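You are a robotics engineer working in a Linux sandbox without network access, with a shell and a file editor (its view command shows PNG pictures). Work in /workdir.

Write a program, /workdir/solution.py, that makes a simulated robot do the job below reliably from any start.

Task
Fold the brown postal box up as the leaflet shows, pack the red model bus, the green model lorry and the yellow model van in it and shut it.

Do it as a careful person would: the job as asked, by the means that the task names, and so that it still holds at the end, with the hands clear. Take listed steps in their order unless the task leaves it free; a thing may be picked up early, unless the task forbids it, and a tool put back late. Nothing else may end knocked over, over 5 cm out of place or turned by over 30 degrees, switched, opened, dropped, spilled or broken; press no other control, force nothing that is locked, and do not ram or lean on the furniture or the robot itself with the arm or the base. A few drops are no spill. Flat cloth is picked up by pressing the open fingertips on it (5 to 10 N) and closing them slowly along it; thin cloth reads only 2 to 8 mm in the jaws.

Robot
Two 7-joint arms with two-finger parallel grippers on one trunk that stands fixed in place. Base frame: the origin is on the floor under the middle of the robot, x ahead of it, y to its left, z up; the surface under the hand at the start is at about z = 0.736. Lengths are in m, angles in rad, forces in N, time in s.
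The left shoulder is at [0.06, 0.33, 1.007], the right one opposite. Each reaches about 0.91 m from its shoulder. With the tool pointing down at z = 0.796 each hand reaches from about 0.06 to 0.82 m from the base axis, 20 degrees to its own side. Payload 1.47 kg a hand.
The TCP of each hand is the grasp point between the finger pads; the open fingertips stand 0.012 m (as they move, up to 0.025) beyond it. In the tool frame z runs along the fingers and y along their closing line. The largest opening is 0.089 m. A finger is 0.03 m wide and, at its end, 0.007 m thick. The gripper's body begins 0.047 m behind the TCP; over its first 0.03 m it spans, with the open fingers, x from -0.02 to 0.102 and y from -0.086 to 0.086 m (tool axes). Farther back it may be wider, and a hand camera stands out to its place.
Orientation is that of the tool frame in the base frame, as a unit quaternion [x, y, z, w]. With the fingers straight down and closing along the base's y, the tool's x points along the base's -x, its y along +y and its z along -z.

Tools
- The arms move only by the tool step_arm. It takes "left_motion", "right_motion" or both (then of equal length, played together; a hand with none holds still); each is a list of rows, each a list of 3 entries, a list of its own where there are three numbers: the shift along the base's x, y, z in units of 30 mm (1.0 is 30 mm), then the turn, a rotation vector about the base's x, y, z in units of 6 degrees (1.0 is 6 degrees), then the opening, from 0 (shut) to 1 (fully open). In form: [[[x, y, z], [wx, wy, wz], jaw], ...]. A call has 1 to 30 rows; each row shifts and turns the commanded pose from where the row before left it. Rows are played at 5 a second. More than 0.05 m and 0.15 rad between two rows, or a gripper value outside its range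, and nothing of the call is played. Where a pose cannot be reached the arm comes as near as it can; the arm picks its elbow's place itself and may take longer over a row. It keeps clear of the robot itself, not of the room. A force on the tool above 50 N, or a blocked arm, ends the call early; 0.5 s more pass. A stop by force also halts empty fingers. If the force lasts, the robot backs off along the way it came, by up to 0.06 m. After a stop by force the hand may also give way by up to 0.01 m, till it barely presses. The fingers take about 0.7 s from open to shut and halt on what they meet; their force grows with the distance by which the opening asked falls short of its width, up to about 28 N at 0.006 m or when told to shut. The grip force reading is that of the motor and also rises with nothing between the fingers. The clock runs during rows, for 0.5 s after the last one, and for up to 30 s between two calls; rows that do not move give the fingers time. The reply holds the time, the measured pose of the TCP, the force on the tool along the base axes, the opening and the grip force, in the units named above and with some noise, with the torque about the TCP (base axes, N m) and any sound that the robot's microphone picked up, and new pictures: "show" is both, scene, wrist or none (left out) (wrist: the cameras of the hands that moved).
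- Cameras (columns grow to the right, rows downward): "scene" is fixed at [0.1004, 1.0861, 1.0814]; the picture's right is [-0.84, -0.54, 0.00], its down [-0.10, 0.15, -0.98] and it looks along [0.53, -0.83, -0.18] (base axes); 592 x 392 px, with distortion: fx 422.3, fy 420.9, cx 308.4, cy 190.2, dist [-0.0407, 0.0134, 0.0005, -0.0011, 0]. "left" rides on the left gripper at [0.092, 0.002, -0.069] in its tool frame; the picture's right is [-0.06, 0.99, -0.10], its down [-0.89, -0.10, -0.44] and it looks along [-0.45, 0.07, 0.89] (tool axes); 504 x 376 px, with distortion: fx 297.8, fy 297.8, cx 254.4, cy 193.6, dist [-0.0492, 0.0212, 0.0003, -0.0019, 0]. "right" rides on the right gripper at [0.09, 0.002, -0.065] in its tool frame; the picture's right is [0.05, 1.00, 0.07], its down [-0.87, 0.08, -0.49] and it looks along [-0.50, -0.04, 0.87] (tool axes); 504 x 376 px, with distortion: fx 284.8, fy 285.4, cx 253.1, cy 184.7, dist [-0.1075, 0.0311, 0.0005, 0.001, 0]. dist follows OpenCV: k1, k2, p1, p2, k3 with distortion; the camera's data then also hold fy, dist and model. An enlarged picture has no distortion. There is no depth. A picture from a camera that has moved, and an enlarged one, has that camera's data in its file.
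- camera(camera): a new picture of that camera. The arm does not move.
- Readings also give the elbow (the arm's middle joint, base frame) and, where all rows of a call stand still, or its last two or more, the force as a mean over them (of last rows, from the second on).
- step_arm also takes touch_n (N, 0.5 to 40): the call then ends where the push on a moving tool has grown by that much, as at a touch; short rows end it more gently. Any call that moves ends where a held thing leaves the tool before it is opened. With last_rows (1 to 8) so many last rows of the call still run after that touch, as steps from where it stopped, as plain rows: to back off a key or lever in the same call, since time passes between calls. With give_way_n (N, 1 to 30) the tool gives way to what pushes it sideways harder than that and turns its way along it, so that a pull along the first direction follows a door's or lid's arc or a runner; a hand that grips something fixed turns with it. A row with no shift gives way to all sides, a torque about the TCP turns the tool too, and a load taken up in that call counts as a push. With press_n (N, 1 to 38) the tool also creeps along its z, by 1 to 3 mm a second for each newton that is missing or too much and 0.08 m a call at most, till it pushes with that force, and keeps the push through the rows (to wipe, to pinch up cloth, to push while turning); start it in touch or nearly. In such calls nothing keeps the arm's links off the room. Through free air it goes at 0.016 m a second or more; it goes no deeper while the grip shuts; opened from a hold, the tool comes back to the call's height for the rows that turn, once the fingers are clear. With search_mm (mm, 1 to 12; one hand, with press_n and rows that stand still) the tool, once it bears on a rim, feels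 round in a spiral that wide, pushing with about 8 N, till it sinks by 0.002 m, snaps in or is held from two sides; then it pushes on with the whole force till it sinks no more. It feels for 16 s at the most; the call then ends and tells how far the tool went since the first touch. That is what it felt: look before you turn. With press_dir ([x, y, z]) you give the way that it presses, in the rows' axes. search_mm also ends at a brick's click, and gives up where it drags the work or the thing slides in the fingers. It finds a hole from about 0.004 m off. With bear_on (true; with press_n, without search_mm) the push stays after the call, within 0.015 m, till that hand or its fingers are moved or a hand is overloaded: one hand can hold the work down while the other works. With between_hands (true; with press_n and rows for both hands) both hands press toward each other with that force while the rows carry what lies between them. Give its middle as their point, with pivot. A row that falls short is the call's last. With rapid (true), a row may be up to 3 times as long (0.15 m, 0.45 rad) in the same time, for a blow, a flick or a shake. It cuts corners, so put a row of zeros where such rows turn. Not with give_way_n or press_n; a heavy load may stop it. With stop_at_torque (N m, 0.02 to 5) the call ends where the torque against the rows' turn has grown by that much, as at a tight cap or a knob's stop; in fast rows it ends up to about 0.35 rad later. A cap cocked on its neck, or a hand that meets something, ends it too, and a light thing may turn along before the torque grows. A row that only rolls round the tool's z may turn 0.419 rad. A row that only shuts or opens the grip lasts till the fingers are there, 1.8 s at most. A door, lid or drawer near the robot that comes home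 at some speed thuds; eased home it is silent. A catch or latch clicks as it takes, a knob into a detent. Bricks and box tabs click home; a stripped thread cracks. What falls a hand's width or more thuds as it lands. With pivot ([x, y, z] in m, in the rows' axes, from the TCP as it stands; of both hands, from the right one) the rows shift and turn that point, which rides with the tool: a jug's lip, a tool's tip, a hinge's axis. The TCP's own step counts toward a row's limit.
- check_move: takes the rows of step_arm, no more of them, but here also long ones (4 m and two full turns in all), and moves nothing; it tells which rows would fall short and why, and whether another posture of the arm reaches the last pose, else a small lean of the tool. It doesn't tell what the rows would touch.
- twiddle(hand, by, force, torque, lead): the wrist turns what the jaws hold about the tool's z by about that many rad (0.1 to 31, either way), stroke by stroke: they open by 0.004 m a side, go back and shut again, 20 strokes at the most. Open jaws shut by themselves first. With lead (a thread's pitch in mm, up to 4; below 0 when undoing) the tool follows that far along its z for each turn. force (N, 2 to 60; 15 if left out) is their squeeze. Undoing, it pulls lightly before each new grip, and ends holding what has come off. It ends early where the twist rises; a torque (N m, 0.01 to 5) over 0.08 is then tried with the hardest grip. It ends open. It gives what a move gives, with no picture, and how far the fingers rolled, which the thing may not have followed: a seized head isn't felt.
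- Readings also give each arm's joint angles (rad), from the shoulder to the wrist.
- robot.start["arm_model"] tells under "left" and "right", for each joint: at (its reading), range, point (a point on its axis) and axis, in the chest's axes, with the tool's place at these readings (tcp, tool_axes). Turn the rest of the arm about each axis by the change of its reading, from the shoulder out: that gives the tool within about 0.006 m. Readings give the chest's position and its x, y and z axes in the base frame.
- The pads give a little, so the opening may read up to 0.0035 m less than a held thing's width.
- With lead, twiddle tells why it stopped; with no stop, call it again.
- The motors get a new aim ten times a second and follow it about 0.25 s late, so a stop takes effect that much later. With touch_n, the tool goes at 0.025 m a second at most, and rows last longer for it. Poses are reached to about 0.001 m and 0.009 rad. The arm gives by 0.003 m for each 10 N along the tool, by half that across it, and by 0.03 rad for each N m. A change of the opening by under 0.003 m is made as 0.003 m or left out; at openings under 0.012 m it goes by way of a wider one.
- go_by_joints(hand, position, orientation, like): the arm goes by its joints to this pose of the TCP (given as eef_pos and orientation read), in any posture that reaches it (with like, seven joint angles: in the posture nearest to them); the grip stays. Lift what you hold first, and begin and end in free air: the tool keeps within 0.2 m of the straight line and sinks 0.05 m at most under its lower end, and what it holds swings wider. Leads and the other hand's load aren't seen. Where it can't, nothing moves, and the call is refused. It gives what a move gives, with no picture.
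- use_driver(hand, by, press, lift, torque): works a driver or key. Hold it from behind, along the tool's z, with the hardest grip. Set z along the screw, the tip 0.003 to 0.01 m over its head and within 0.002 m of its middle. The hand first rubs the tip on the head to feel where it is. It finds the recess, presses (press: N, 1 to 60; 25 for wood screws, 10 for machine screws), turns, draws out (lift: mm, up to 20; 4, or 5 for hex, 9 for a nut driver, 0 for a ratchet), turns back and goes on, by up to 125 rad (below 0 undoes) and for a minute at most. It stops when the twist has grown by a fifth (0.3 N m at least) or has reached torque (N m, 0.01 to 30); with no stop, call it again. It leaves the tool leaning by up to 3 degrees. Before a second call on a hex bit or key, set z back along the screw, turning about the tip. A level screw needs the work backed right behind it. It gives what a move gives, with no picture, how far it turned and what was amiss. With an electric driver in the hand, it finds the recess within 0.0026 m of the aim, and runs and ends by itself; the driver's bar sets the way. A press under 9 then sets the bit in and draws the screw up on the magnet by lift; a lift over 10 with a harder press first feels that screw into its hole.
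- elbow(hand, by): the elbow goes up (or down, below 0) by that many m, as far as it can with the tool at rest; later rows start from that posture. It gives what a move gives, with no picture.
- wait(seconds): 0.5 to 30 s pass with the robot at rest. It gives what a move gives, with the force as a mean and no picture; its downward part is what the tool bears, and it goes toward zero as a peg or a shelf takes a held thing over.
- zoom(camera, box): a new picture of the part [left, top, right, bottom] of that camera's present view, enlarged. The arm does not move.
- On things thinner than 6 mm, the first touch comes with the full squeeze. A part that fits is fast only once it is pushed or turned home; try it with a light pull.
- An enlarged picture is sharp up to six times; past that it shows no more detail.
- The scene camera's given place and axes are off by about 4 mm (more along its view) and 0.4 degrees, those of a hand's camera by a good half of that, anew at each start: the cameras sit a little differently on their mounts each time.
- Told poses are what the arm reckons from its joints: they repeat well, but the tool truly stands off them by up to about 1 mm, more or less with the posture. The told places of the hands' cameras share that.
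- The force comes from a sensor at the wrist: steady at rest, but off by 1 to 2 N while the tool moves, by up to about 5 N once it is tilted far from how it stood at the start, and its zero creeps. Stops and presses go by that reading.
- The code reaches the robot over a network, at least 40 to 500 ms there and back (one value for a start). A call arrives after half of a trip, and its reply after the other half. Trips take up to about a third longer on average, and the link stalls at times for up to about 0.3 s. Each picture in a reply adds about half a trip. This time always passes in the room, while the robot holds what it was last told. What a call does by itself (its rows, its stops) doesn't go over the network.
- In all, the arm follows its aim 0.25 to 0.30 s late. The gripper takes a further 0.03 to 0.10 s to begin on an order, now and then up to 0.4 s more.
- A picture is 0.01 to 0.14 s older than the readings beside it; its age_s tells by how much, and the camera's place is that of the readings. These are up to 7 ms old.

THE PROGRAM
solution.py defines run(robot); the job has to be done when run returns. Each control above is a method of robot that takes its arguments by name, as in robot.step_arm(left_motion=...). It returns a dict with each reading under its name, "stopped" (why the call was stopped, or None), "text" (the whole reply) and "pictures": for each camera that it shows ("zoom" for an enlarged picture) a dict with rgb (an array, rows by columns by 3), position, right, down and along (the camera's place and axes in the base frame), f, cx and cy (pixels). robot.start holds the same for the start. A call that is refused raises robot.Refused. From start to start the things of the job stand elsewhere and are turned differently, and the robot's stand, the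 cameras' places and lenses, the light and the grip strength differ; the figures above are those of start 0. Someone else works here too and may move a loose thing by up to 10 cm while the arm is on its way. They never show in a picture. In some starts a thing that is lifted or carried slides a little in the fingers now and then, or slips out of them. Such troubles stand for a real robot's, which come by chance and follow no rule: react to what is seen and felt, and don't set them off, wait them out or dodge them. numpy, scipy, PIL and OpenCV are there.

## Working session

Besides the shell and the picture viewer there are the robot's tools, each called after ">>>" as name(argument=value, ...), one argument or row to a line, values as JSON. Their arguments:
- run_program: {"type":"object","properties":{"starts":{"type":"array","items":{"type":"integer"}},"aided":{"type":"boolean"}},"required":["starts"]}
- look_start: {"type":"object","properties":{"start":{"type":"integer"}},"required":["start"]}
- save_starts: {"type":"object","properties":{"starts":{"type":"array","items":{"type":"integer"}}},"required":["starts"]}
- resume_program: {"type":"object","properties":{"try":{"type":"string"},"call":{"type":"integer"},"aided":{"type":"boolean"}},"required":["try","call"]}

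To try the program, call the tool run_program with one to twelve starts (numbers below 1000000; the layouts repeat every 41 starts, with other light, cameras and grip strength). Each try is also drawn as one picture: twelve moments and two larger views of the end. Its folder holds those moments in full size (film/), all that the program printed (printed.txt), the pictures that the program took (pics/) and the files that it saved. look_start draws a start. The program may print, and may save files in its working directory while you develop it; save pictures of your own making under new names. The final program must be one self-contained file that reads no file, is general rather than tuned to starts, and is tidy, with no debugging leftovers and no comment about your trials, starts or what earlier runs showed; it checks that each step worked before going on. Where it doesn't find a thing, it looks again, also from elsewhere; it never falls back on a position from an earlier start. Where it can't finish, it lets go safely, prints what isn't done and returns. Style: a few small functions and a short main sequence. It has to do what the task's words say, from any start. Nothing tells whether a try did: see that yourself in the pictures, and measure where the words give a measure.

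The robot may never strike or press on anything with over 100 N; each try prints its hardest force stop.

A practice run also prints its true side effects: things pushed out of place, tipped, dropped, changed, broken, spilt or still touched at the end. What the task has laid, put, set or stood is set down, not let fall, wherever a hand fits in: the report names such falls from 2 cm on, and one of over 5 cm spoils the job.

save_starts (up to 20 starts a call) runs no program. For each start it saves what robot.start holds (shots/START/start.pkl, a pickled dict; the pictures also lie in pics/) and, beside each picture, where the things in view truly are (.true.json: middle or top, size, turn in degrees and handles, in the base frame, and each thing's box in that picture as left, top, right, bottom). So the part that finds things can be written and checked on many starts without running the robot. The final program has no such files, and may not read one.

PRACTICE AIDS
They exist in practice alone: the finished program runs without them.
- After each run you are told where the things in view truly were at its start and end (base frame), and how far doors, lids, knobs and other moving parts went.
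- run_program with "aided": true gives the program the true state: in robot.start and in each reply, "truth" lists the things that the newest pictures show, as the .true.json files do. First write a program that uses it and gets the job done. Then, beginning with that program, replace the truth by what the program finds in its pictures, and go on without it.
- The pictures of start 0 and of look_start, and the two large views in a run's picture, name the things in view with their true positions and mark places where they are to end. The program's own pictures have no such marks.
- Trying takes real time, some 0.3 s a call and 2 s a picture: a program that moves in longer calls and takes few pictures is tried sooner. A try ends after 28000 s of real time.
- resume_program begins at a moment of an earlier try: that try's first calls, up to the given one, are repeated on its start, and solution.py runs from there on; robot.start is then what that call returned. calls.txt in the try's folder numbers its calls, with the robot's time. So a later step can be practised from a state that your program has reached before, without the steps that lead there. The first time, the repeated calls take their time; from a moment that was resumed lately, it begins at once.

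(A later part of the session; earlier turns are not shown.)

```bash
cd /workdir && wc -l src/*.py && cat mk2
```

```text
   57 src/a_head.py
  175 src/b_arms.py
   75 src/c_box.py
  127 src/d_see.py
   34 src/e_map.py
   97 src/f_plan.py
  115 src/g_look.py
  161 src/h_fold.py
  183 src/i_pack.py
   55 src/j_shut.py
   50 src/z_main.py
 1129 total
#!/bin/bash
# usage: [X=dev/exp.py] mk2 final | mk2 REPAIR(0/1) [run call]
cd /workdir; cat src/*.py $X > solution.py
if [ "$1" != final ]; then
echo "REPAIR=$1" >> solution.py
if [ -n "$2" ]; then echo "RESUME=('$2',$3)" >> solution.py; else echo "RESUME=None" >> solution.py; fi
cat dev/hook.py >> solution.py; fi; python3 -c "import solution"
```

```bash
cd /workdir && cat src/a_head.py src/b_arms.py src/c_box.py src/d_see.py
```

```text
"""Folds the postal box, packs the three models in it and shuts it.

Lengths are in mm and angles in degrees. The box's frame lies on the table under the middle of its
floor, with X toward the lid and Y to the left. A hand's pose is [x, y, z, yaw, lean x, lean y, gap]:
the point between its fingertips, its turn, the way its wrist leans, and its opening.
"""
import re
from collections import namedtuple
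from contextlib import suppress
from itertools import product

import cv2
import numpy as np
from scipy import ndimage
from scipy.optimize import least_squares
from scipy.spatial.transform import Rotation

SIDE = {'left': 1, 'right': -1}
OTHER = {'left': 'right', 'right': 'left'}
SHOULDER = {hand: np.array([60, 330 * s]) for hand, s in SIDE.items()}
FULL_GAP = 88.8


class Failed(Exception):
    """A step did not work."""


class TooFar(Failed):
    """An arm fell short of its pose."""


def require(condition, message):
    if not condition:
        raise Failed(message)


def attempt(step, arms, *args):
    """Does a step and tells whether it ran through; if not, the hands let go of what they hold."""
    try:
        step(arms, *args)
        return True
    except Failed as trouble:
        print(f'A step was broken off: {trouble}.')
        arms.loosen()
        return False


def cos_sin(angle):
    return np.cos(np.radians(angle)), np.sin(np.radians(angle))


def turned(xy, angle):
    """Plane vectors turned about the vertical; vectors and angles broadcast."""
    (c, s), (x, y) = cos_sin(angle), np.moveaxis(np.asarray(xy, float), -1, 0)
    return np.stack([c * x - s * y, s * x + c * y], -1)


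# ---------------------------------------------------------------- the arms

def tool_axes(pose):
    lean = Rotation.from_rotvec([-pose[5], pose[4], 0], degrees=True)
    return (lean * Rotation.from_euler('z', pose[3], degrees=True)).as_matrix() * [-1, 1, -1]


def finger_reach(pose):
    """From the TCP to the fingertips, which swing on links."""
    return tool_axes(pose)[:, 2] * (np.sqrt(55 ** 2 - (pose[6] / 2 - 9) ** 2) - 30.2)


def give(hand, xy):
    """How many mm the arm gives for each newton with which it presses down there."""
    return np.linalg.norm(xy - SHOULDER[hand]) / 1100


def plain_posture(hand, pose, tucked=False):
    """Rough joint angles for a pose, with the elbow up and the wrist free to turn a full round outward."""
    x, y = pose[:2] - SHOULDER[hand]
    swing, stretch = -SIDE[hand] * np.arctan2(y, x), np.interp(np.hypot(x, y), [300, 700], [-.4, .9])
    joints = np.array([swing, stretch, 0, 2 - stretch, 0, 1.2, swing + np.radians(SIDE[hand] * pose[3] - 180)])
    # The right forearm bulges toward the light tent, so that elbow is tucked in for a long reach ahead.
    tucked = tucked or hand == 'right' and stretch > .6 and swing < .6
    return joints + tucked * np.array([.43, .1, -.75, 0, .7, .1, -.3])


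def shifted(pose, xy=(0, 0), z=0):
    return pose + [*xy, z, 0, 0, 0, 0]


def with_gap(pose, gap):
    return np.append(pose[:6], gap)


def no_lower(pose, z):
    return shifted(pose, z=max(z - pose[2], 0))


class Arms:
    """Moves the hands through poses and keeps the newest readings."""

    def __init__(self, robot):
        self.robot, self.last = robot, robot.start
        self.aim = {hand: np.zeros(7) for hand in SIDE}
        self.aim = {hand: self.measured(hand) for hand in SIDE}
        self.mounts = {hand: np.zeros(6) for hand in SIDE}
        self.pressing, self.clicks = set(), 0

    def measured(self, hand):
        axes = Rotation.from_quat(self.last[f'{hand}_orientation']).as_matrix()
        up = -axes[:, 2]
        lean = up[:2] * np.degrees(np.arccos(min(up[2], 1))) / max(np.hypot(*up[:2]), 1e-9)
        pose = np.array([0, 0, 0, self.aim[hand][3], *lean, self.last[f'{hand}_width'] * 1000])
        rest = tool_axes(pose).T @ axes
        pose[3] -= np.degrees(np.arctan2(rest[1, 0], rest[0, 0]))
        pose[:3] = np.array(self.last[f'{hand}_eef_pos']) * 1000 + finger_reach(pose)
        return pose

    def force(self, hand):
        return np.array(self.last[f'{hand}_ft_force'])

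    def grips(self, hand):
        return self.measured(hand)[6] > self.aim[hand][6] + 1.2

    def aim_here(self, hand):
        pose = self.measured(hand)
        aim = with_gap(pose, self.aim[hand][6])
        aim[:3] += finger_reach(aim) - finger_reach(pose)
        self.aim[hand] = aim

    def row(self, hand, pose):
        old, self.aim[hand] = self.aim[hand], pose
        shift = pose[:3] - finger_reach(pose) - old[:3] + finger_reach(old)
        turn = Rotation.from_matrix(tool_axes(pose) @ tool_axes(old).T).as_rotvec(degrees=True)
        return [(shift / 30).tolist(), (turn / 6).tolist(), float(np.clip(pose[6] / FULL_GAP, 0, 1))]

    def in_steps(self, ways, step):
        legs = max(map(len, ways.values()))
        corners = np.array([[self.aim[hand], *way, *[way[-1]] * (legs - len(way))] for hand, way in ways.items()])
        runs = []
        for a, b in zip(corners.swapaxes(0, 1), corners.swapaxes(0, 1)[1:]):
            shift, turn, gap = (np.linalg.norm(part, axis=1).max() for part in np.split(b - a, (3, 6), 1))
            runs.append(np.linspace(a, b, int(np.ceil(max(1, shift / step, turn / 7.5, gap / min(20, 2 * step)))) + 1)[1:])
        return np.concatenate(runs)

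    def move(self, ways, step=30, **options):
        """Takes the hands together through their poses, step mm a row. Returns False if a touch ended it."""
        poses = self.in_steps(ways, step)
        for _ in range(len(poses) // 30 + 5):
            rows = {f'{hand}_motion': [self.row(hand, pose) for pose in poses[:30, i]] for i, hand in enumerate(ways)}
            self.last = self.robot.step_arm(**rows, **options)
            self.clicks += str(self.last.get('heard')).count('click')
            stop, done = self.last['stopped'], 30
            if stop or 'out of reach' in self.last['text']:
                short = max(np.linalg.norm((self.measured(hand) - self.aim[hand])[:3]) for hand in ways)
                for hand in SIDE if stop else ways:
                    self.aim_here(hand)
                if short > 15 and not stop:
                    raise TooFar('a pose is out of reach')
            if stop and 'as much as was asked' in stop:
                return False
            if stop:
                require('left the tool' in stop, stop)
                done = int(re.search(r'\d+', stop).group()) - 1
            poses = poses[done:]
            if not len(poses):
                return True
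        raise Failed('the arms keep stopping')

    def go(self, hand, *way, **options):
        return self.move({hand: way}, **options)

    def press(self, hand, force, xy=(0, 0), rows=3):
        """Presses straight down, and goes on pressing until the hand is moved."""
        self.go(hand, *[shifted(self.aim[hand], xy)] * rows, press_n=force, press_dir=[0, 0, -1], bear_on=True)
        self.pressing.add(hand)

    def ease_off(self, hand):
        pose = self.measured(hand)
        pose[[2, 6]] = self.aim[hand][[2, 6]]
        self.pressing.discard(hand)
        self.go(hand, shifted(pose, z=14), shifted(pose, z=30), step=8)
        self.aim_here(hand)

    def hop(self, z, goals):
        """Takes the hands up to the height z and across to above their goals."""
        for hand in self.pressing & set(goals):
            self.ease_off(hand)
        starts, ends = ({hand: no_lower(pose, z) for hand, pose in poses.items()} for poses in (self.aim, {**self.aim, **goals}))
        # The wrists turn at whichever end the hands are farther apart, so that their cameras clear each other.
        close, apart = sorted((starts, ends), key=lambda poses: np.linalg.norm((poses['left'] - poses['right'])[:2]))
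        with suppress(TooFar):
            self.move({hand: [starts[hand], np.where(np.arange(7) == 3, close[hand], apart[hand]), ends[hand]] for hand in goals})
        if not all(np.allclose(self.aim[hand], ends[hand]) for hand in goals):
            self.move({hand: [ends[hand]] for hand in goals})
        if 'right' in goals:
            self.mind_elbow('right')

    def loosen(self):
        """Lowers what a hand grips until it is borne, and opens that hand."""
        for hand in set(SIDE) - self.pressing:
            if self.grips(hand):
                with suppress(Failed):
                    self.go(hand, shifted(self.aim[hand], z=-120), step=4, touch_n=3)
                self.go(hand, *[with_gap(self.aim[hand], self.measured(hand)[6] + 16)] * 2)

    def withdraw(self):
        with suppress(Failed, self.robot.Refused):
            for hand in SIDE:
                self.aim_here(hand)
            self.loosen()
            self.hop(900, dict(self.aim))

    def untwist(self, hand, pose, tucked=False):
        """Goes to the pose in the arm's plain posture."""
        self.last = self.robot.go_by_joints(
            hand=hand, position=((pose[:3] - finger_reach(pose)) / 1000).tolist(),
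            orientation=Rotation.from_matrix(tool_axes(pose)).as_quat().tolist(),
            like=plain_posture(hand, pose, tucked).tolist())
        self.aim[hand] = pose

    def mind_elbow(self, hand):
        """Brings the elbow back if it has wandered."""
        if abs(self.last[f'{hand}_joint angles'][2] - plain_posture(hand, self.aim[hand])[2]) > .3:
            with suppress(self.robot.Refused):
                self.untwist(hand, self.aim[hand])

    def wait(self, seconds):
        self.last = self.robot.wait(seconds=seconds)

    def pictures(self, hands=SIDE):
        return [Picture(hand, self.robot.camera(camera=hand)['pictures'][hand]) for hand in hands]


# ---------------------------------------------------------------- the box

def both_ways(*left_half):
    return [*left_half, *((x, -y) for x, y in reversed(left_half))]


def box_pattern():
    """For each panel: the panel it hangs on, its crease's point nearest the origin, its flat outline."""
    panels = {
        'floor': (None, (71.5, 0), both_ways((-71.5, 86.5), (71.5, 86.5))),
        'front wall': ('floor', (-71.5, 0), both_ways((-71.5, 88), (-122.5, 88))),
        'wall top': ('front wall', (-122.5, 0), both_ways((-122.5, 88), (-129.5, 83.5))),
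        'inner wall': ('wall top', (-129.5, 0), both_ways((-129.5, 83.5), (-177, 80.5), (-177, 65), (-180, 63), (-180, 31), (-177, 29))),
        'back wall': ('floor', (71.5, 0), both_ways((71.5, 86.5), (122.6, 86.5))),
        'lid': ('back wall', (122.6, 0), both_ways((122.6, 83), (255.7, 83))),
        'flap': ('lid', (255.7, 0), both_ways((255.7, 77), (298, 65.5))),
    }
    side = np.array([(-68.2, 86.5), (-68.2, 137), (68.2, 137), (68.2, 86.5)])
    ear = np.array([(68.2, 89.5), (68.2, 135.3), (107, 135.3), (127, 125.5), (127, 89.5)])
    wing = np.array([(129, 82), (135, 95), (147, 107), (164.5, 119), (177, 124.5), (233, 124.5), (248, 82)])
    for name, s in SIDE.items():
        panels[f'{name} side'] = ('floor', (0, s * 86.5), side * (1, s))
        panels[f'{name} front ear'] = (f'{name} side', (-68.2, 0), ear * (-1, s))
        panels[f'{name} back ear'] = (f'{name} side', (68.2, 0), ear * (1, s))
        panels[f'{name} wing'] = ('lid', (0, s * 82), wing * (1, s))
    return panels


PANELS = box_pattern()


class Frame(dict):
    """A place on the table: x, y, z and yaw."""

    def point(self, local):
        local = np.asarray(local, float)
        return np.concatenate([turned(local[..., :2], self['yaw']), local[..., 2:]], -1) + [self[k] for k in 'xyz']

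    def pose(self, local, yaw=0, lean=(0, 0), gap=0, pad=None):
        """A hand's pose. With pad, the fingertip on that side is at the point, not the middle of the gap."""
        pose = np.array([*self.point(local), yaw + self['yaw'], *turned(lean, self['yaw']), gap])
        if pad is not None:
            across = tool_axes(pose)[:, 1]
            pose[:3] -= across * gap / 2 * np.sign(across[:2] @ turned(pad, self['yaw']))
        return pose


class Box(Frame):
    """The box's place and, under each panel's name, the angle of its crease.

    The floor's angle is below 0 while the box is rocked back onto its lid.
    """

    def folded(self, name, points):
        """Where points of the flat panel (z = 0 in the middle of the card) are now, in the base frame."""
        while name:
            hinge = np.array([*PANELS[name][1], 0.])
            axis = np.cross(hinge, [0, 0, 1]) / np.linalg.norm(hinge)
            points = Rotation.from_rotvec(axis * self[name], degrees=True).apply(points - hinge) + hinge
            name = PANELS[name][0]
        return self.point(points + [0, 0, 1.5])

    def face(self, name, eye):
        """The flat outline of the panel's face that is turned to the eye."""
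        origin, above = self.folded(name, np.array([[0., 0, 0], [0, 0, 1]]))
        return np.insert(np.array(PANELS[name][2], float), 2, np.copysign(1.5, (eye - origin) @ (above - origin)), 1)

    def faces(self, eye):
        return [self.folded(name, self.face(name, eye)) for name in PANELS]

    def clear_height(self):
        """A height at which the fingertips pass over the box and the things beside it."""
        return max(self['z'] + 50, np.vstack(self.faces(0))[:, 2].max()) + 40


# ---------------------------------------------------------------- seeing

CELL = 4
MAP = np.stack(np.meshgrid(np.arange(100, 960, CELL), np.arange(-560, 720, CELL), indexing='ij'), -1)


def filled(shape, polygons):
    mask = np.zeros(shape[:2], np.uint8)
    for polygon in polygons:
        cv2.fillPoly(mask, [np.round(np.clip(polygon, -4000, 4000) * 8).astype(np.int32)], 1, shift=3)
    return mask


def sample(image, pixels, outside=0.):
    pixels = np.asarray(pixels, np.float32)
    return cv2.remap(image.astype(np.float32), pixels[..., 0], pixels[..., 1], cv2.INTER_LINEAR, borderValue=[outside] * 3)


class Picture:
    """A hand camera's picture. card is +1 where it is brown, -1 where it is not and 0 where it is black."""

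    def __init__(self, hand, data):
        self.hand, self.data = hand, data
        self.eye = np.array(data['position']) * 1000
        self.axes = np.array([data['right'], data['down'], data['along']])
        self.rgb = cv2.GaussianBlur(np.asarray(data['rgb'], np.float32), (0, 0), .8)
        red, blue = self.rgb[..., 0], self.rgb[..., 2]
        self.warmth = (red - blue) / (red + blue + 10)
        self.card = np.clip((self.warmth - .14) / .05, -1, 1) * (self.rgb.max(2) > 36)

    def project(self, points, mount=np.zeros(6)):
        """Pixels of base-frame points; mount is the camera's shift and turn from its told place."""
        seen = ((points - self.eye) @ self.axes.T - mount[:3]) @ Rotation.from_rotvec(mount[3:], degrees=True).as_matrix()
        x, y = np.moveaxis(seen[..., :2] / np.maximum(seen[..., 2:], 5), -1, 0)
        k1, k2, p1, p2 = self.data.get('dist', np.zeros(4))[:4]
        r2 = np.minimum(x * x + y * y, 2)
        gain = 1 + k1 * r2 + k2 * r2 ** 2 + 2 * (p1 * y + p2 * x) * (r2 < 2)
        return np.stack([self.data['cx'] + self.data['f'] * (x * gain + p2 * r2),
                         self.data['cy'] + self.data.get('fy', self.data['f']) * (y * gain + p1 * r2)], -1)

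    def from_above(self, image, z, grid=MAP, mount=np.zeros(6)):
        return sample(image, self.project(np.insert(grid.astype(float), 2, z, -1), mount))


def search_box(box, pictures, yaws):
    """Puts the box where its silhouette best covers the brown in the pictures."""
    maps = [np.pad(p.from_above(p.card, box['z']), 80) for p in pictures]
    here, best = np.array([box['x'], box['y']]), (-np.inf,)
    for yaw in yaws:
        score = 0
        for picture, brown in zip(pictures, maps):
            eye = picture.eye
            shadows = [eye[:2] + (f[:, :2] - eye[:2]) * (eye[2] - box['z']) / (eye[2] - f[:, 2:])
                       for f in Box(box, yaw=yaw).faces(eye)]
            inside = filled((161, 161), [(s - here)[:, ::-1] / CELL + 80 for s in shadows]).astype(np.float32)
            score = score + cv2.matchTemplate(brown, 2 * inside - cv2.dilate(inside, np.ones((11, 11))), cv2.TM_CCORR)
        best = max(best, (score.max(), *MAP[np.unravel_index(score.argmax(), score.shape)], yaw))
    box['x'], box['y'], box['yaw'] = best[1:]


def silhouette(box, picture, mount):
    return filled(picture.card.shape, [picture.project(f, mount) for f in box.faces(picture.eye)])


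def match_outline(box, picture, mount, reach):
    """Points of the box's silhouette and, across it, where the card is seen to end; also how many were sought."""
    mask = silhouette(box, picture, mount)
    steps = np.arange(-reach - 3, reach + 3.1, .5)
    matches, sought = [], 0
    for name in PANELS:
        corners = box.face(name, picture.eye)
        runs = [np.linspace(a, b, int(np.linalg.norm(b - a) / 5) + 2) for a, b in zip(corners, np.roll(corners, -1, 0))]
        ends = np.stack([np.vstack([r[:-1] for r in runs]), np.vstack([r[1:] for r in runs])])
        a, b = (picture.project(box.folded(name, e), mount) for e in ends)
        at, normal = (a + b) / 2, turned(b - a, 90) / (np.linalg.norm(b - a, axis=1, keepdims=True) + 1e-9)
        behind, ahead = sample(mask, [at - 2.5 * normal, at + 2.5 * normal], np.nan)
        normal *= np.where(behind > ahead, 1, -1)[:, None]
        lines = at[:, None] + steps[:, None] * normal[:, None]
        rgb, warmth = sample(picture.rgb, lines, np.nan), sample(picture.warmth, lines)
        free = (abs(behind - ahead) > .9) & (sample(mask, lines[:, steps > 3]).max(1) < .5)
        free &= (rgb[:, [0, -1]].max(2).min(1) > 36) & np.isfinite(rgb).all((1, 2))
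        fall = -ndimage.gaussian_filter1d(np.nan_to_num(rgb[..., 0] - rgb[..., 2]), 1.5, order=1)
        peak, row = fall[:, 6:-6].argmax(1) + 6, np.arange(len(at))
        found = free & (warmth[row, peak - 6] - warmth[row, peak + 6] > .1)
        sought += free.sum()
        if found.any():
            matches.append((picture, name, ends.mean(0)[found], lines[row, peak][found], normal[found]))
    return matches, sought


def fit_box(box, mounts, pictures, loose, mount_play=0):
    """Fits the entries of box named in loose (name: how far off it may be) to the card's outline.

    With mount_play the cameras' mounts are fitted too. Returns the share of the outline that agrees.
    """
    first = np.array([box[k] for k in loose] + [v for h in SIDE for v in mounts[h] if mount_play], float)
    spread = np.array(list(loose.values()) + ([3, 3, 3, .3, .3, .3] * 2 if mount_play else []), float)

    def misses(change):
        values = first + change * spread
        box.update(zip(loose, values))
        mounts.update(zip(SIDE, values[len(loose):].reshape(-1, 6)))
        return np.concatenate([((p.project(box.folded(name, points), mounts[p.hand]) - seen) * normal).sum(1)
                               for p, name, points, seen, normal in matches] + [2 * change])

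    change = np.zeros(len(first))
    for reach in (12, 6, 4):
        found = [match_outline(box, p, mounts[p.hand], reach) for p in pictures]
        matches = [m for f in found for m in f[0]]
        change = least_squares(misses, change, loss='cauchy', f_scale=reach / 5, max_nfev=8).x
    return (abs(misses(change)[:-len(change)]) < 2).sum() / max(sum(f[1] for f in found), 40)


def measure(box, mounts, pictures, angles):
    """Fits the box's place and the creases that should have come to these angles, but may be anywhere."""
    def likeness(panel, angle):
        guess = Box(box, **{panel: angle})
        return sum((silhouette(guess, p, mounts[p.hand]) * p.card).sum() for p in pictures) - 4 * abs(angle - angles[panel])

    box.update(angles)
    for _ in range(2):
        for panel in [*angles] * 2:
            box[panel] = max(range(-35, 100, 10), key=lambda angle: likeness(panel, angle))
        agreed = fit_box(box, mounts, pictures, dict(dict.fromkeys(angles, 10), x=10, y=10, yaw=4))
    return agreed
```

```bash
cd /workdir && cat src/e_map.py src/f_plan.py src/g_look.py
```

```text
def front_edge(steps, views):
    """The line x = a + b y, farthest from the robot, along which the views agree that the shade steps."""
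    offsets, slopes, y = np.arange(130, 470, 2), np.arange(-.2, .2, .005), np.arange(-320, 480, CELL)
    x = offsets[:, None, None] + slopes[:, None] * y
    cells = (np.stack(np.broadcast_arrays(y, x), -1).reshape(-1, len(y), 2) - MAP[0, 0, ::-1]) / CELL
    support = (sample(steps, cells).sum(1) / (sample(views, cells).sum(1) + 60)).reshape(x.shape[:2])
    best = support.max(1)
    row = np.flatnonzero((best == ndimage.maximum_filter1d(best, 15)) & (best > .6 * best.max()))[-1]
    return offsets[row], slopes[support[row].argmax()]


def map_table(box, pictures):
    """Finds the table's front edge and whatever stands on it: what most views show as brown or sharp."""
    marks = steps = views = 0
    for hand in SIDE:
        own = [p for p in pictures if p.hand == hand]
        fingers = ndimage.binary_dilation(np.max([p.rgb.max(2) for p in own], 0) < 60, iterations=8)
        for p in own:
            view = ndimage.binary_erosion(p.from_above(~fingers, box['z']) > .99, iterations=2) * 1
            shade = p.from_above(np.log(cv2.GaussianBlur(p.rgb, (0, 0), 1) + 20), box['z'])
            along, across = (abs(ndimage.gaussian_filter(shade, (.7, .7, 0), o)).max(2) for o in ((1, 0, 0), (0, 1, 0)))
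            sharp = ndimage.white_tophat(np.hypot(along, across), 5)
            marks += view * ((sharp > .04) | (p.from_above(p.warmth, box['z']) > .22))
            steps += view * np.minimum(sharp / .02, 1) * (along > 2 * across)
            views += view
    blank = filled(MAP.shape, [(f[:, :2] - MAP[0, 0])[:, ::-1] / CELL for f in box.faces(pictures[0].eye)])
    beside = ~ndimage.binary_dilation(blank, iterations=3)
    edge = front_edge(steps * beside, views * beside)
    taken = (2 * marks > views) & beside & (MAP[..., 0] > edge[0] + edge[1] * MAP[..., 1] + 14)
    areas = ndimage.label(ndimage.distance_transform_edt(~taken, CELL) > 40)[0]
    free = ndimage.distance_transform_edt(areas != np.median(areas[blank > 0]), CELL) < 40
    return Table(edge, ndimage.distance_transform_edt(free, CELL) - ndimage.distance_transform_edt(~free, CELL))


# ---------------------------------------------------------------- where to work

class Table:
    def __init__(self, edge, room):
        self.edge, self.room = edge, room

    def depth(self, xy):
        """How far points are behind the front edge."""
        return xy[..., 0] - self.edge[0] - self.edge[1] * xy[..., 1]

    def clearance(self, xy):
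        return ndimage.map_coordinates(self.room, np.moveaxis((xy - MAP[0, 0]) / CELL, -1, 0), order=1, mode='nearest')


def around(*left_half):
    """Points on and in a symmetrical outline."""
    corners = np.array(both_ways(*left_half), float)
    rim = np.vstack([np.linspace(a, b, int(np.linalg.norm(b - a) / 25) + 1, endpoint=False)
                     for a, b in zip(corners, np.roll(corners, -1, 0))])
    return np.vstack([rim, (rim[::3] + rim.mean(0)) / 2])


def placed(places, points):
    """Box-frame points in the base frame, for each place [x, y, yaw]."""
    return places[..., None, :2] + turned(points, places[..., None, 2])


BLANK = around((-180, 82), (-127, 126), (-107, 137), (107, 137), (233, 125), (298, 66))
TRAY = around((-73, 88), (130, 88), (177, 125), (233, 125), (298, 66))
MIDDLE, HANDLE = (59, 0), (30, 86)

# For each stage: the card's outline, further room for the hands and their cameras, the farthest and
# nearest places of each wrist, and the X that must be on the table.
Stage = namedtuple('Stage', 'outline room left right supported')
SIDES = Stage(BLANK, [*around((-140, 168), (140, 168)), (130, 200), (185, 195)],
              [(-90, 60), (-130, 150), (90, 90)], [(92, -78), (115, -128)], -90)
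FRONT = Stage(np.vstack([TRAY, around((-180, 82), (-73, 88))]), around((-200, 30), (-180, 30)),
              [(-222, 55), (-215, -10)], [(112, -76)], -132)
WINGS = Stage(TRAY, [*around((180, 145), (230, 145), (312, 140)), (200, 200), (262, 190)],
              [(205, 107), (320, 25), HANDLE], [(205, -107), (205, -128)], -40)
BACK = Stage(TRAY, [*around((298, 30), (320, 30)), (300, 112)], [(340, 0), HANDLE], [(-70, -55)], -50)
SHUT = Stage(TRAY * .8, around((-73, 130), (73, 130)), [(-165, 0), (200, 0)], [(188, -92), (0, 42)], -60)


def overreach(hand, wrists, nearest=255):
    distance = np.linalg.norm(wrists - SHOULDER[hand], axis=-1)
    return np.maximum(distance - 705, nearest - distance).max(-1)


def turning_overreach(middles):
    return np.max([overreach(hand, middles[..., None, :] + [(-55, 135 * s), (55, 135 * s)], 280) for hand, s in SIDE.items()], 0)


def strain(table, stage, places):
    """How badly each place suits the stage: about 1.4 for each mm that it falls short, and below 0 with some to spare."""
    faults = [6 - table.clearance(placed(places, np.vstack([stage.outline, stage.room]))).min(-1),
              overreach('left', placed(places, stage.left)), overreach('right', placed(places, stage.right)),
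              -table.depth(placed(places, [(stage.supported, 0)]))[..., 0], 3 * (abs(places[..., 2]) - 26)]
    if stage is FRONT:
        # A finger can't get at the inner wall's end if that lies right on the table's edge or close to the trunk.
        faults += [9 - abs(table.depth(placed(places, [(-178, -10)]))[..., 0]), 405 - places[..., 0]]
    short = np.max(faults, 0)
    toward_tent = ((placed(places, stage.right) - SHOULDER['right']) @ turned((0, -1), 33)).max(-1)
    return np.maximum(short, 0) + .4 * np.maximum(short, -15) + .3 * (abs(places[..., 2]) + np.maximum(toward_tent, 0))


def best_place(table, stage, now):
    places = np.stack(np.meshgrid(np.arange(340, 640, 4), np.arange(-60, 300, 8), np.arange(-21, 22, 3)), -1).reshape(-1, 3)
    return places[(strain(table, stage, places) + .03 * np.linalg.norm(places[:, :2] - now[:2], axis=1)).argmin()]


def cramp(table, card):
    """How near the card's points come to other things, over each way."""
    return (np.maximum(15 - table.clearance(card).min(-1), 0) ** 2 + .1 * np.maximum(-table.depth(card).min(-1), 0)).mean(1)


def clear_way(table, stage, now, goal):
    """Places on a curve to the goal, bent so that the tray brushes nothing."""
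    bends = np.array(list(product(range(-80, 81, 16), range(-80, 81, 16), range(-12, 13, 6))))
    share = np.linspace(0, 1, 15)[:, None]
    ways = now + share * (goal - now) + np.sin(np.pi * share) * bends[:, None]
    costs = cramp(table, placed(ways, stage.outline)) + .01 * np.linalg.norm(bends * (1, 1, 3), axis=1)
    return ways[(costs + np.maximum(overreach('left', placed(ways, [HANDLE])).max(1), 0)).argmin()]


def turning_spot(table, now, goal):
    """Where to turn the blank about its middle, so that it brushes nothing on its way to the goal."""
    start, end = placed(np.array([now, goal]), [MIDDLE])[:, 0]
    spots = np.stack(np.meshgrid(np.arange(380, 700, 12), np.arange(-100, 400, 12)), -1).reshape(-1, 1, 2)
    first, turn, last = (np.clip(np.linspace(0, 3, 37) - k, 0, 1)[:, None] for k in range(3))
    xy = start + first * (spots - start) + last * (end - spots)
    card = xy[..., None, :] + turned(BLANK - MIDDLE, now[2] + turn * (goal[2] - now[2]))
    costs = cramp(table, card) + .01 * np.linalg.norm(np.diff(xy, axis=1), axis=2).sum(1)
    costs += 100 * np.maximum(np.maximum(turning_overreach(spots) + 35, 110 - table.depth(spots)), 0)[:, 0]
    return spots[costs.argmin(), 0]


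# ---------------------------------------------------------------- finding the box and making room

def place_of(box):
    return np.array([box['x'], box['y'], box['yaw']])


def parked(hand):
    return np.array([*{'left': (360, 460), 'right': (290, -170)}[hand], 1000, 180 * SIDE[hand], 0, 0, FULL_GAP])


def survey(arms):
    """Looks all round, finds the flat blank, feels its height, calibrates the cameras on it and maps the table."""
    for y in (50, 100, 150):
        views = [{hand: [np.array([430 + 70 * cos_sin(yaw)[0], y + 185 * s, 1015, yaw * s, 0, 0, FULL_GAP])] * 2
                  for hand, s in SIDE.items()} for yaw in (0, 90, 180, 270)]
        pictures = []
        for hand in sorted(SIDE, key=lambda hand: SIDE[hand] * arms.aim[hand][1]):
            arms.untwist(hand, views[0][hand][0])
        for view in views:
            arms.move(view)
            pictures += arms.pictures()
        box = Box(dict.fromkeys(PANELS, 0), x=480, y=100, z=740, yaw=0)
        search_box(box, pictures, range(-180, 180, 4))
        if fit_box(box, arms.mounts, pictures, dict(x=20, y=20, z=20, yaw=5)) < .3:
            continue
        arms.hop(box.clear_height(), {'left': box.pose([0, 0, 20], 180 - box['yaw']), 'right': parked('right')})
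        arms.go('left', box.pose([0, 0, 20], 180 - box['yaw']))
        require(not arms.go('left', shifted(arms.aim['left'], z=-36), step=2, touch_n=3), 'the table is not felt')
        box['z'] = arms.measured('left')[2] - 3
        arms.go('left', shifted(arms.aim['left'], z=100), parked('left'))
        if fit_box(box, arms.mounts, pictures, dict(x=20, y=20, yaw=5), mount_play=True) > .8:
            return box, map_table(box, pictures)
    raise Failed('the flat box is not found')


def look(arms, box, angles={}):
    """Measures the box from above, and searches for it if it was moved."""
    for aside in (0, 60, -60):
        x, y = np.clip(box.point([40, 0, 0])[:2], (420, -30), (520, 150)) + (aside / 2, aside)
        view = {hand: np.array([x, y + 120 * s, box['z'] + 240, 270 * s, 0, 0, FULL_GAP]) for hand, s in SIDE.items()}
        arms.hop(box.clear_height(), view)
        arms.mind_elbow('left')
        pictures = arms.pictures()
        for search in (False, True):
            guess = Box(box, **angles)
            if search:
                search_box(guess, pictures, box['yaw'] + np.arange(-72, 73, 4))
            if measure(guess, arms.mounts, pictures, angles) > .7:
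                return box.update(guess)
    raise Failed('the box is not found')


def approach(arms, box, goals):
    """Takes the hands over the box and, if it is still in its place, down to their goals."""
    arms.hop(box.clear_height(), goals)
    guess = Box(box)
    agreed = fit_box(guess, arms.mounts, arms.pictures(), dict(x=2, y=2, yaw=.7))
    require(agreed > .3 and abs(place_of(guess) - place_of(box)).max() < 8, 'the box has been moved')
    arms.move({hand: [goal] for hand, goal in goals.items()})


def slide_blank(arms, box, to, turn):
    """Presses shut fingers on the flat blank and takes its middle toward a point; two hands can also turn it."""
    middle = box.point([*MIDDLE, 0])[:2]
    sides = SIDE
    if turning_overreach(np.array([middle, to])).max() > 0:
        sides, turn = {min(SIDE, key=lambda hand: overreach(hand, np.array([middle, to]))): 0}, 0
    ways = {hand: [] for hand in sides}
    for hand, share in product(sides, np.linspace(0, 1.15, 7)):  # The card lags behind the fingers.
        xy = middle + share * (to - middle) + turned((0, 100 * sides[hand]), (share - .575) * 1.2 * turn)
        ways[hand].append(np.array([*xy, box['z'] + 4 - 10 * give(hand, xy), 270 * SIDE[hand], 0, 6 * sides[hand], 0]))
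    approach(arms, box, {hand: shifted(ways[hand][0], z=16) if hand in ways else parked(hand) for hand in SIDE})
    arms.move({hand: [way[0]] * 2 for hand, way in ways.items()}, step=7)
    ways = {hand: [shifted(pose, z=(arms.force(hand)[2] - 10) * give(hand, pose[:2])) for pose in ways[hand]] for hand in ways}
    arms.move({hand: [way[0], *way, way[-1], shifted(way[-1], z=20)] for hand, way in ways.items()}, step=7)


def place_blank(arms, box, table):
    """Slides the flat blank to where both hands reach it and nothing is in their way."""
    goal = best_place(table, SIDES, place_of(box))
    spot = turning_spot(table, place_of(box), goal)
    for _ in range(18):
        if strain(table, SIDES, place_of(box)) < strain(table, SIDES, goal) + 7:
            break
        turn = goal[2] - box['yaw']
        if abs(turn) < 12:
            attempt(slide_blank, arms, box, placed(goal, [MIDDLE])[0], turn)
        else:
            arrived = np.linalg.norm(box.point([*MIDDLE, 0])[:2] - spot) < 40
            attempt(slide_blank, arms, box, spot, np.clip(turn, -48, 48) * arrived)
        look(arms, box)
    require(strain(table, SIDES, place_of(box)) < 40, 'the blank does not slide to where it can be folded')


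def take_by_side(arms, box, way):
    start, end = with_gap(way[0], 36), with_gap(way[-1], 36)
    approach(arms, box, {'left': start, 'right': parked('right')})
    arms.go('left', way[0], way[0], *way, way[-1], end, end, step=10)


def drag_tray(arms, box, places):
    take_by_side(arms, box, [Frame(x=x, y=y, z=box['z'], yaw=yaw).pose([*HANDLE, 34], 180) for x, y, yaw in places])
    box['x'], box['y'], box['yaw'] = places[-1]


def place_tray(arms, box, table, stage):
    """Takes the tray by a side wall to a place that suits the stage."""
    goal = best_place(table, stage, place_of(box))
    for _ in range(3):
        if strain(table, stage, place_of(box)) < max(strain(table, stage, goal) + 7, 1):
            return
        attempt(drag_tray, arms, box, clear_way(table, stage, place_of(box), goal))
        look(arms, box)
```

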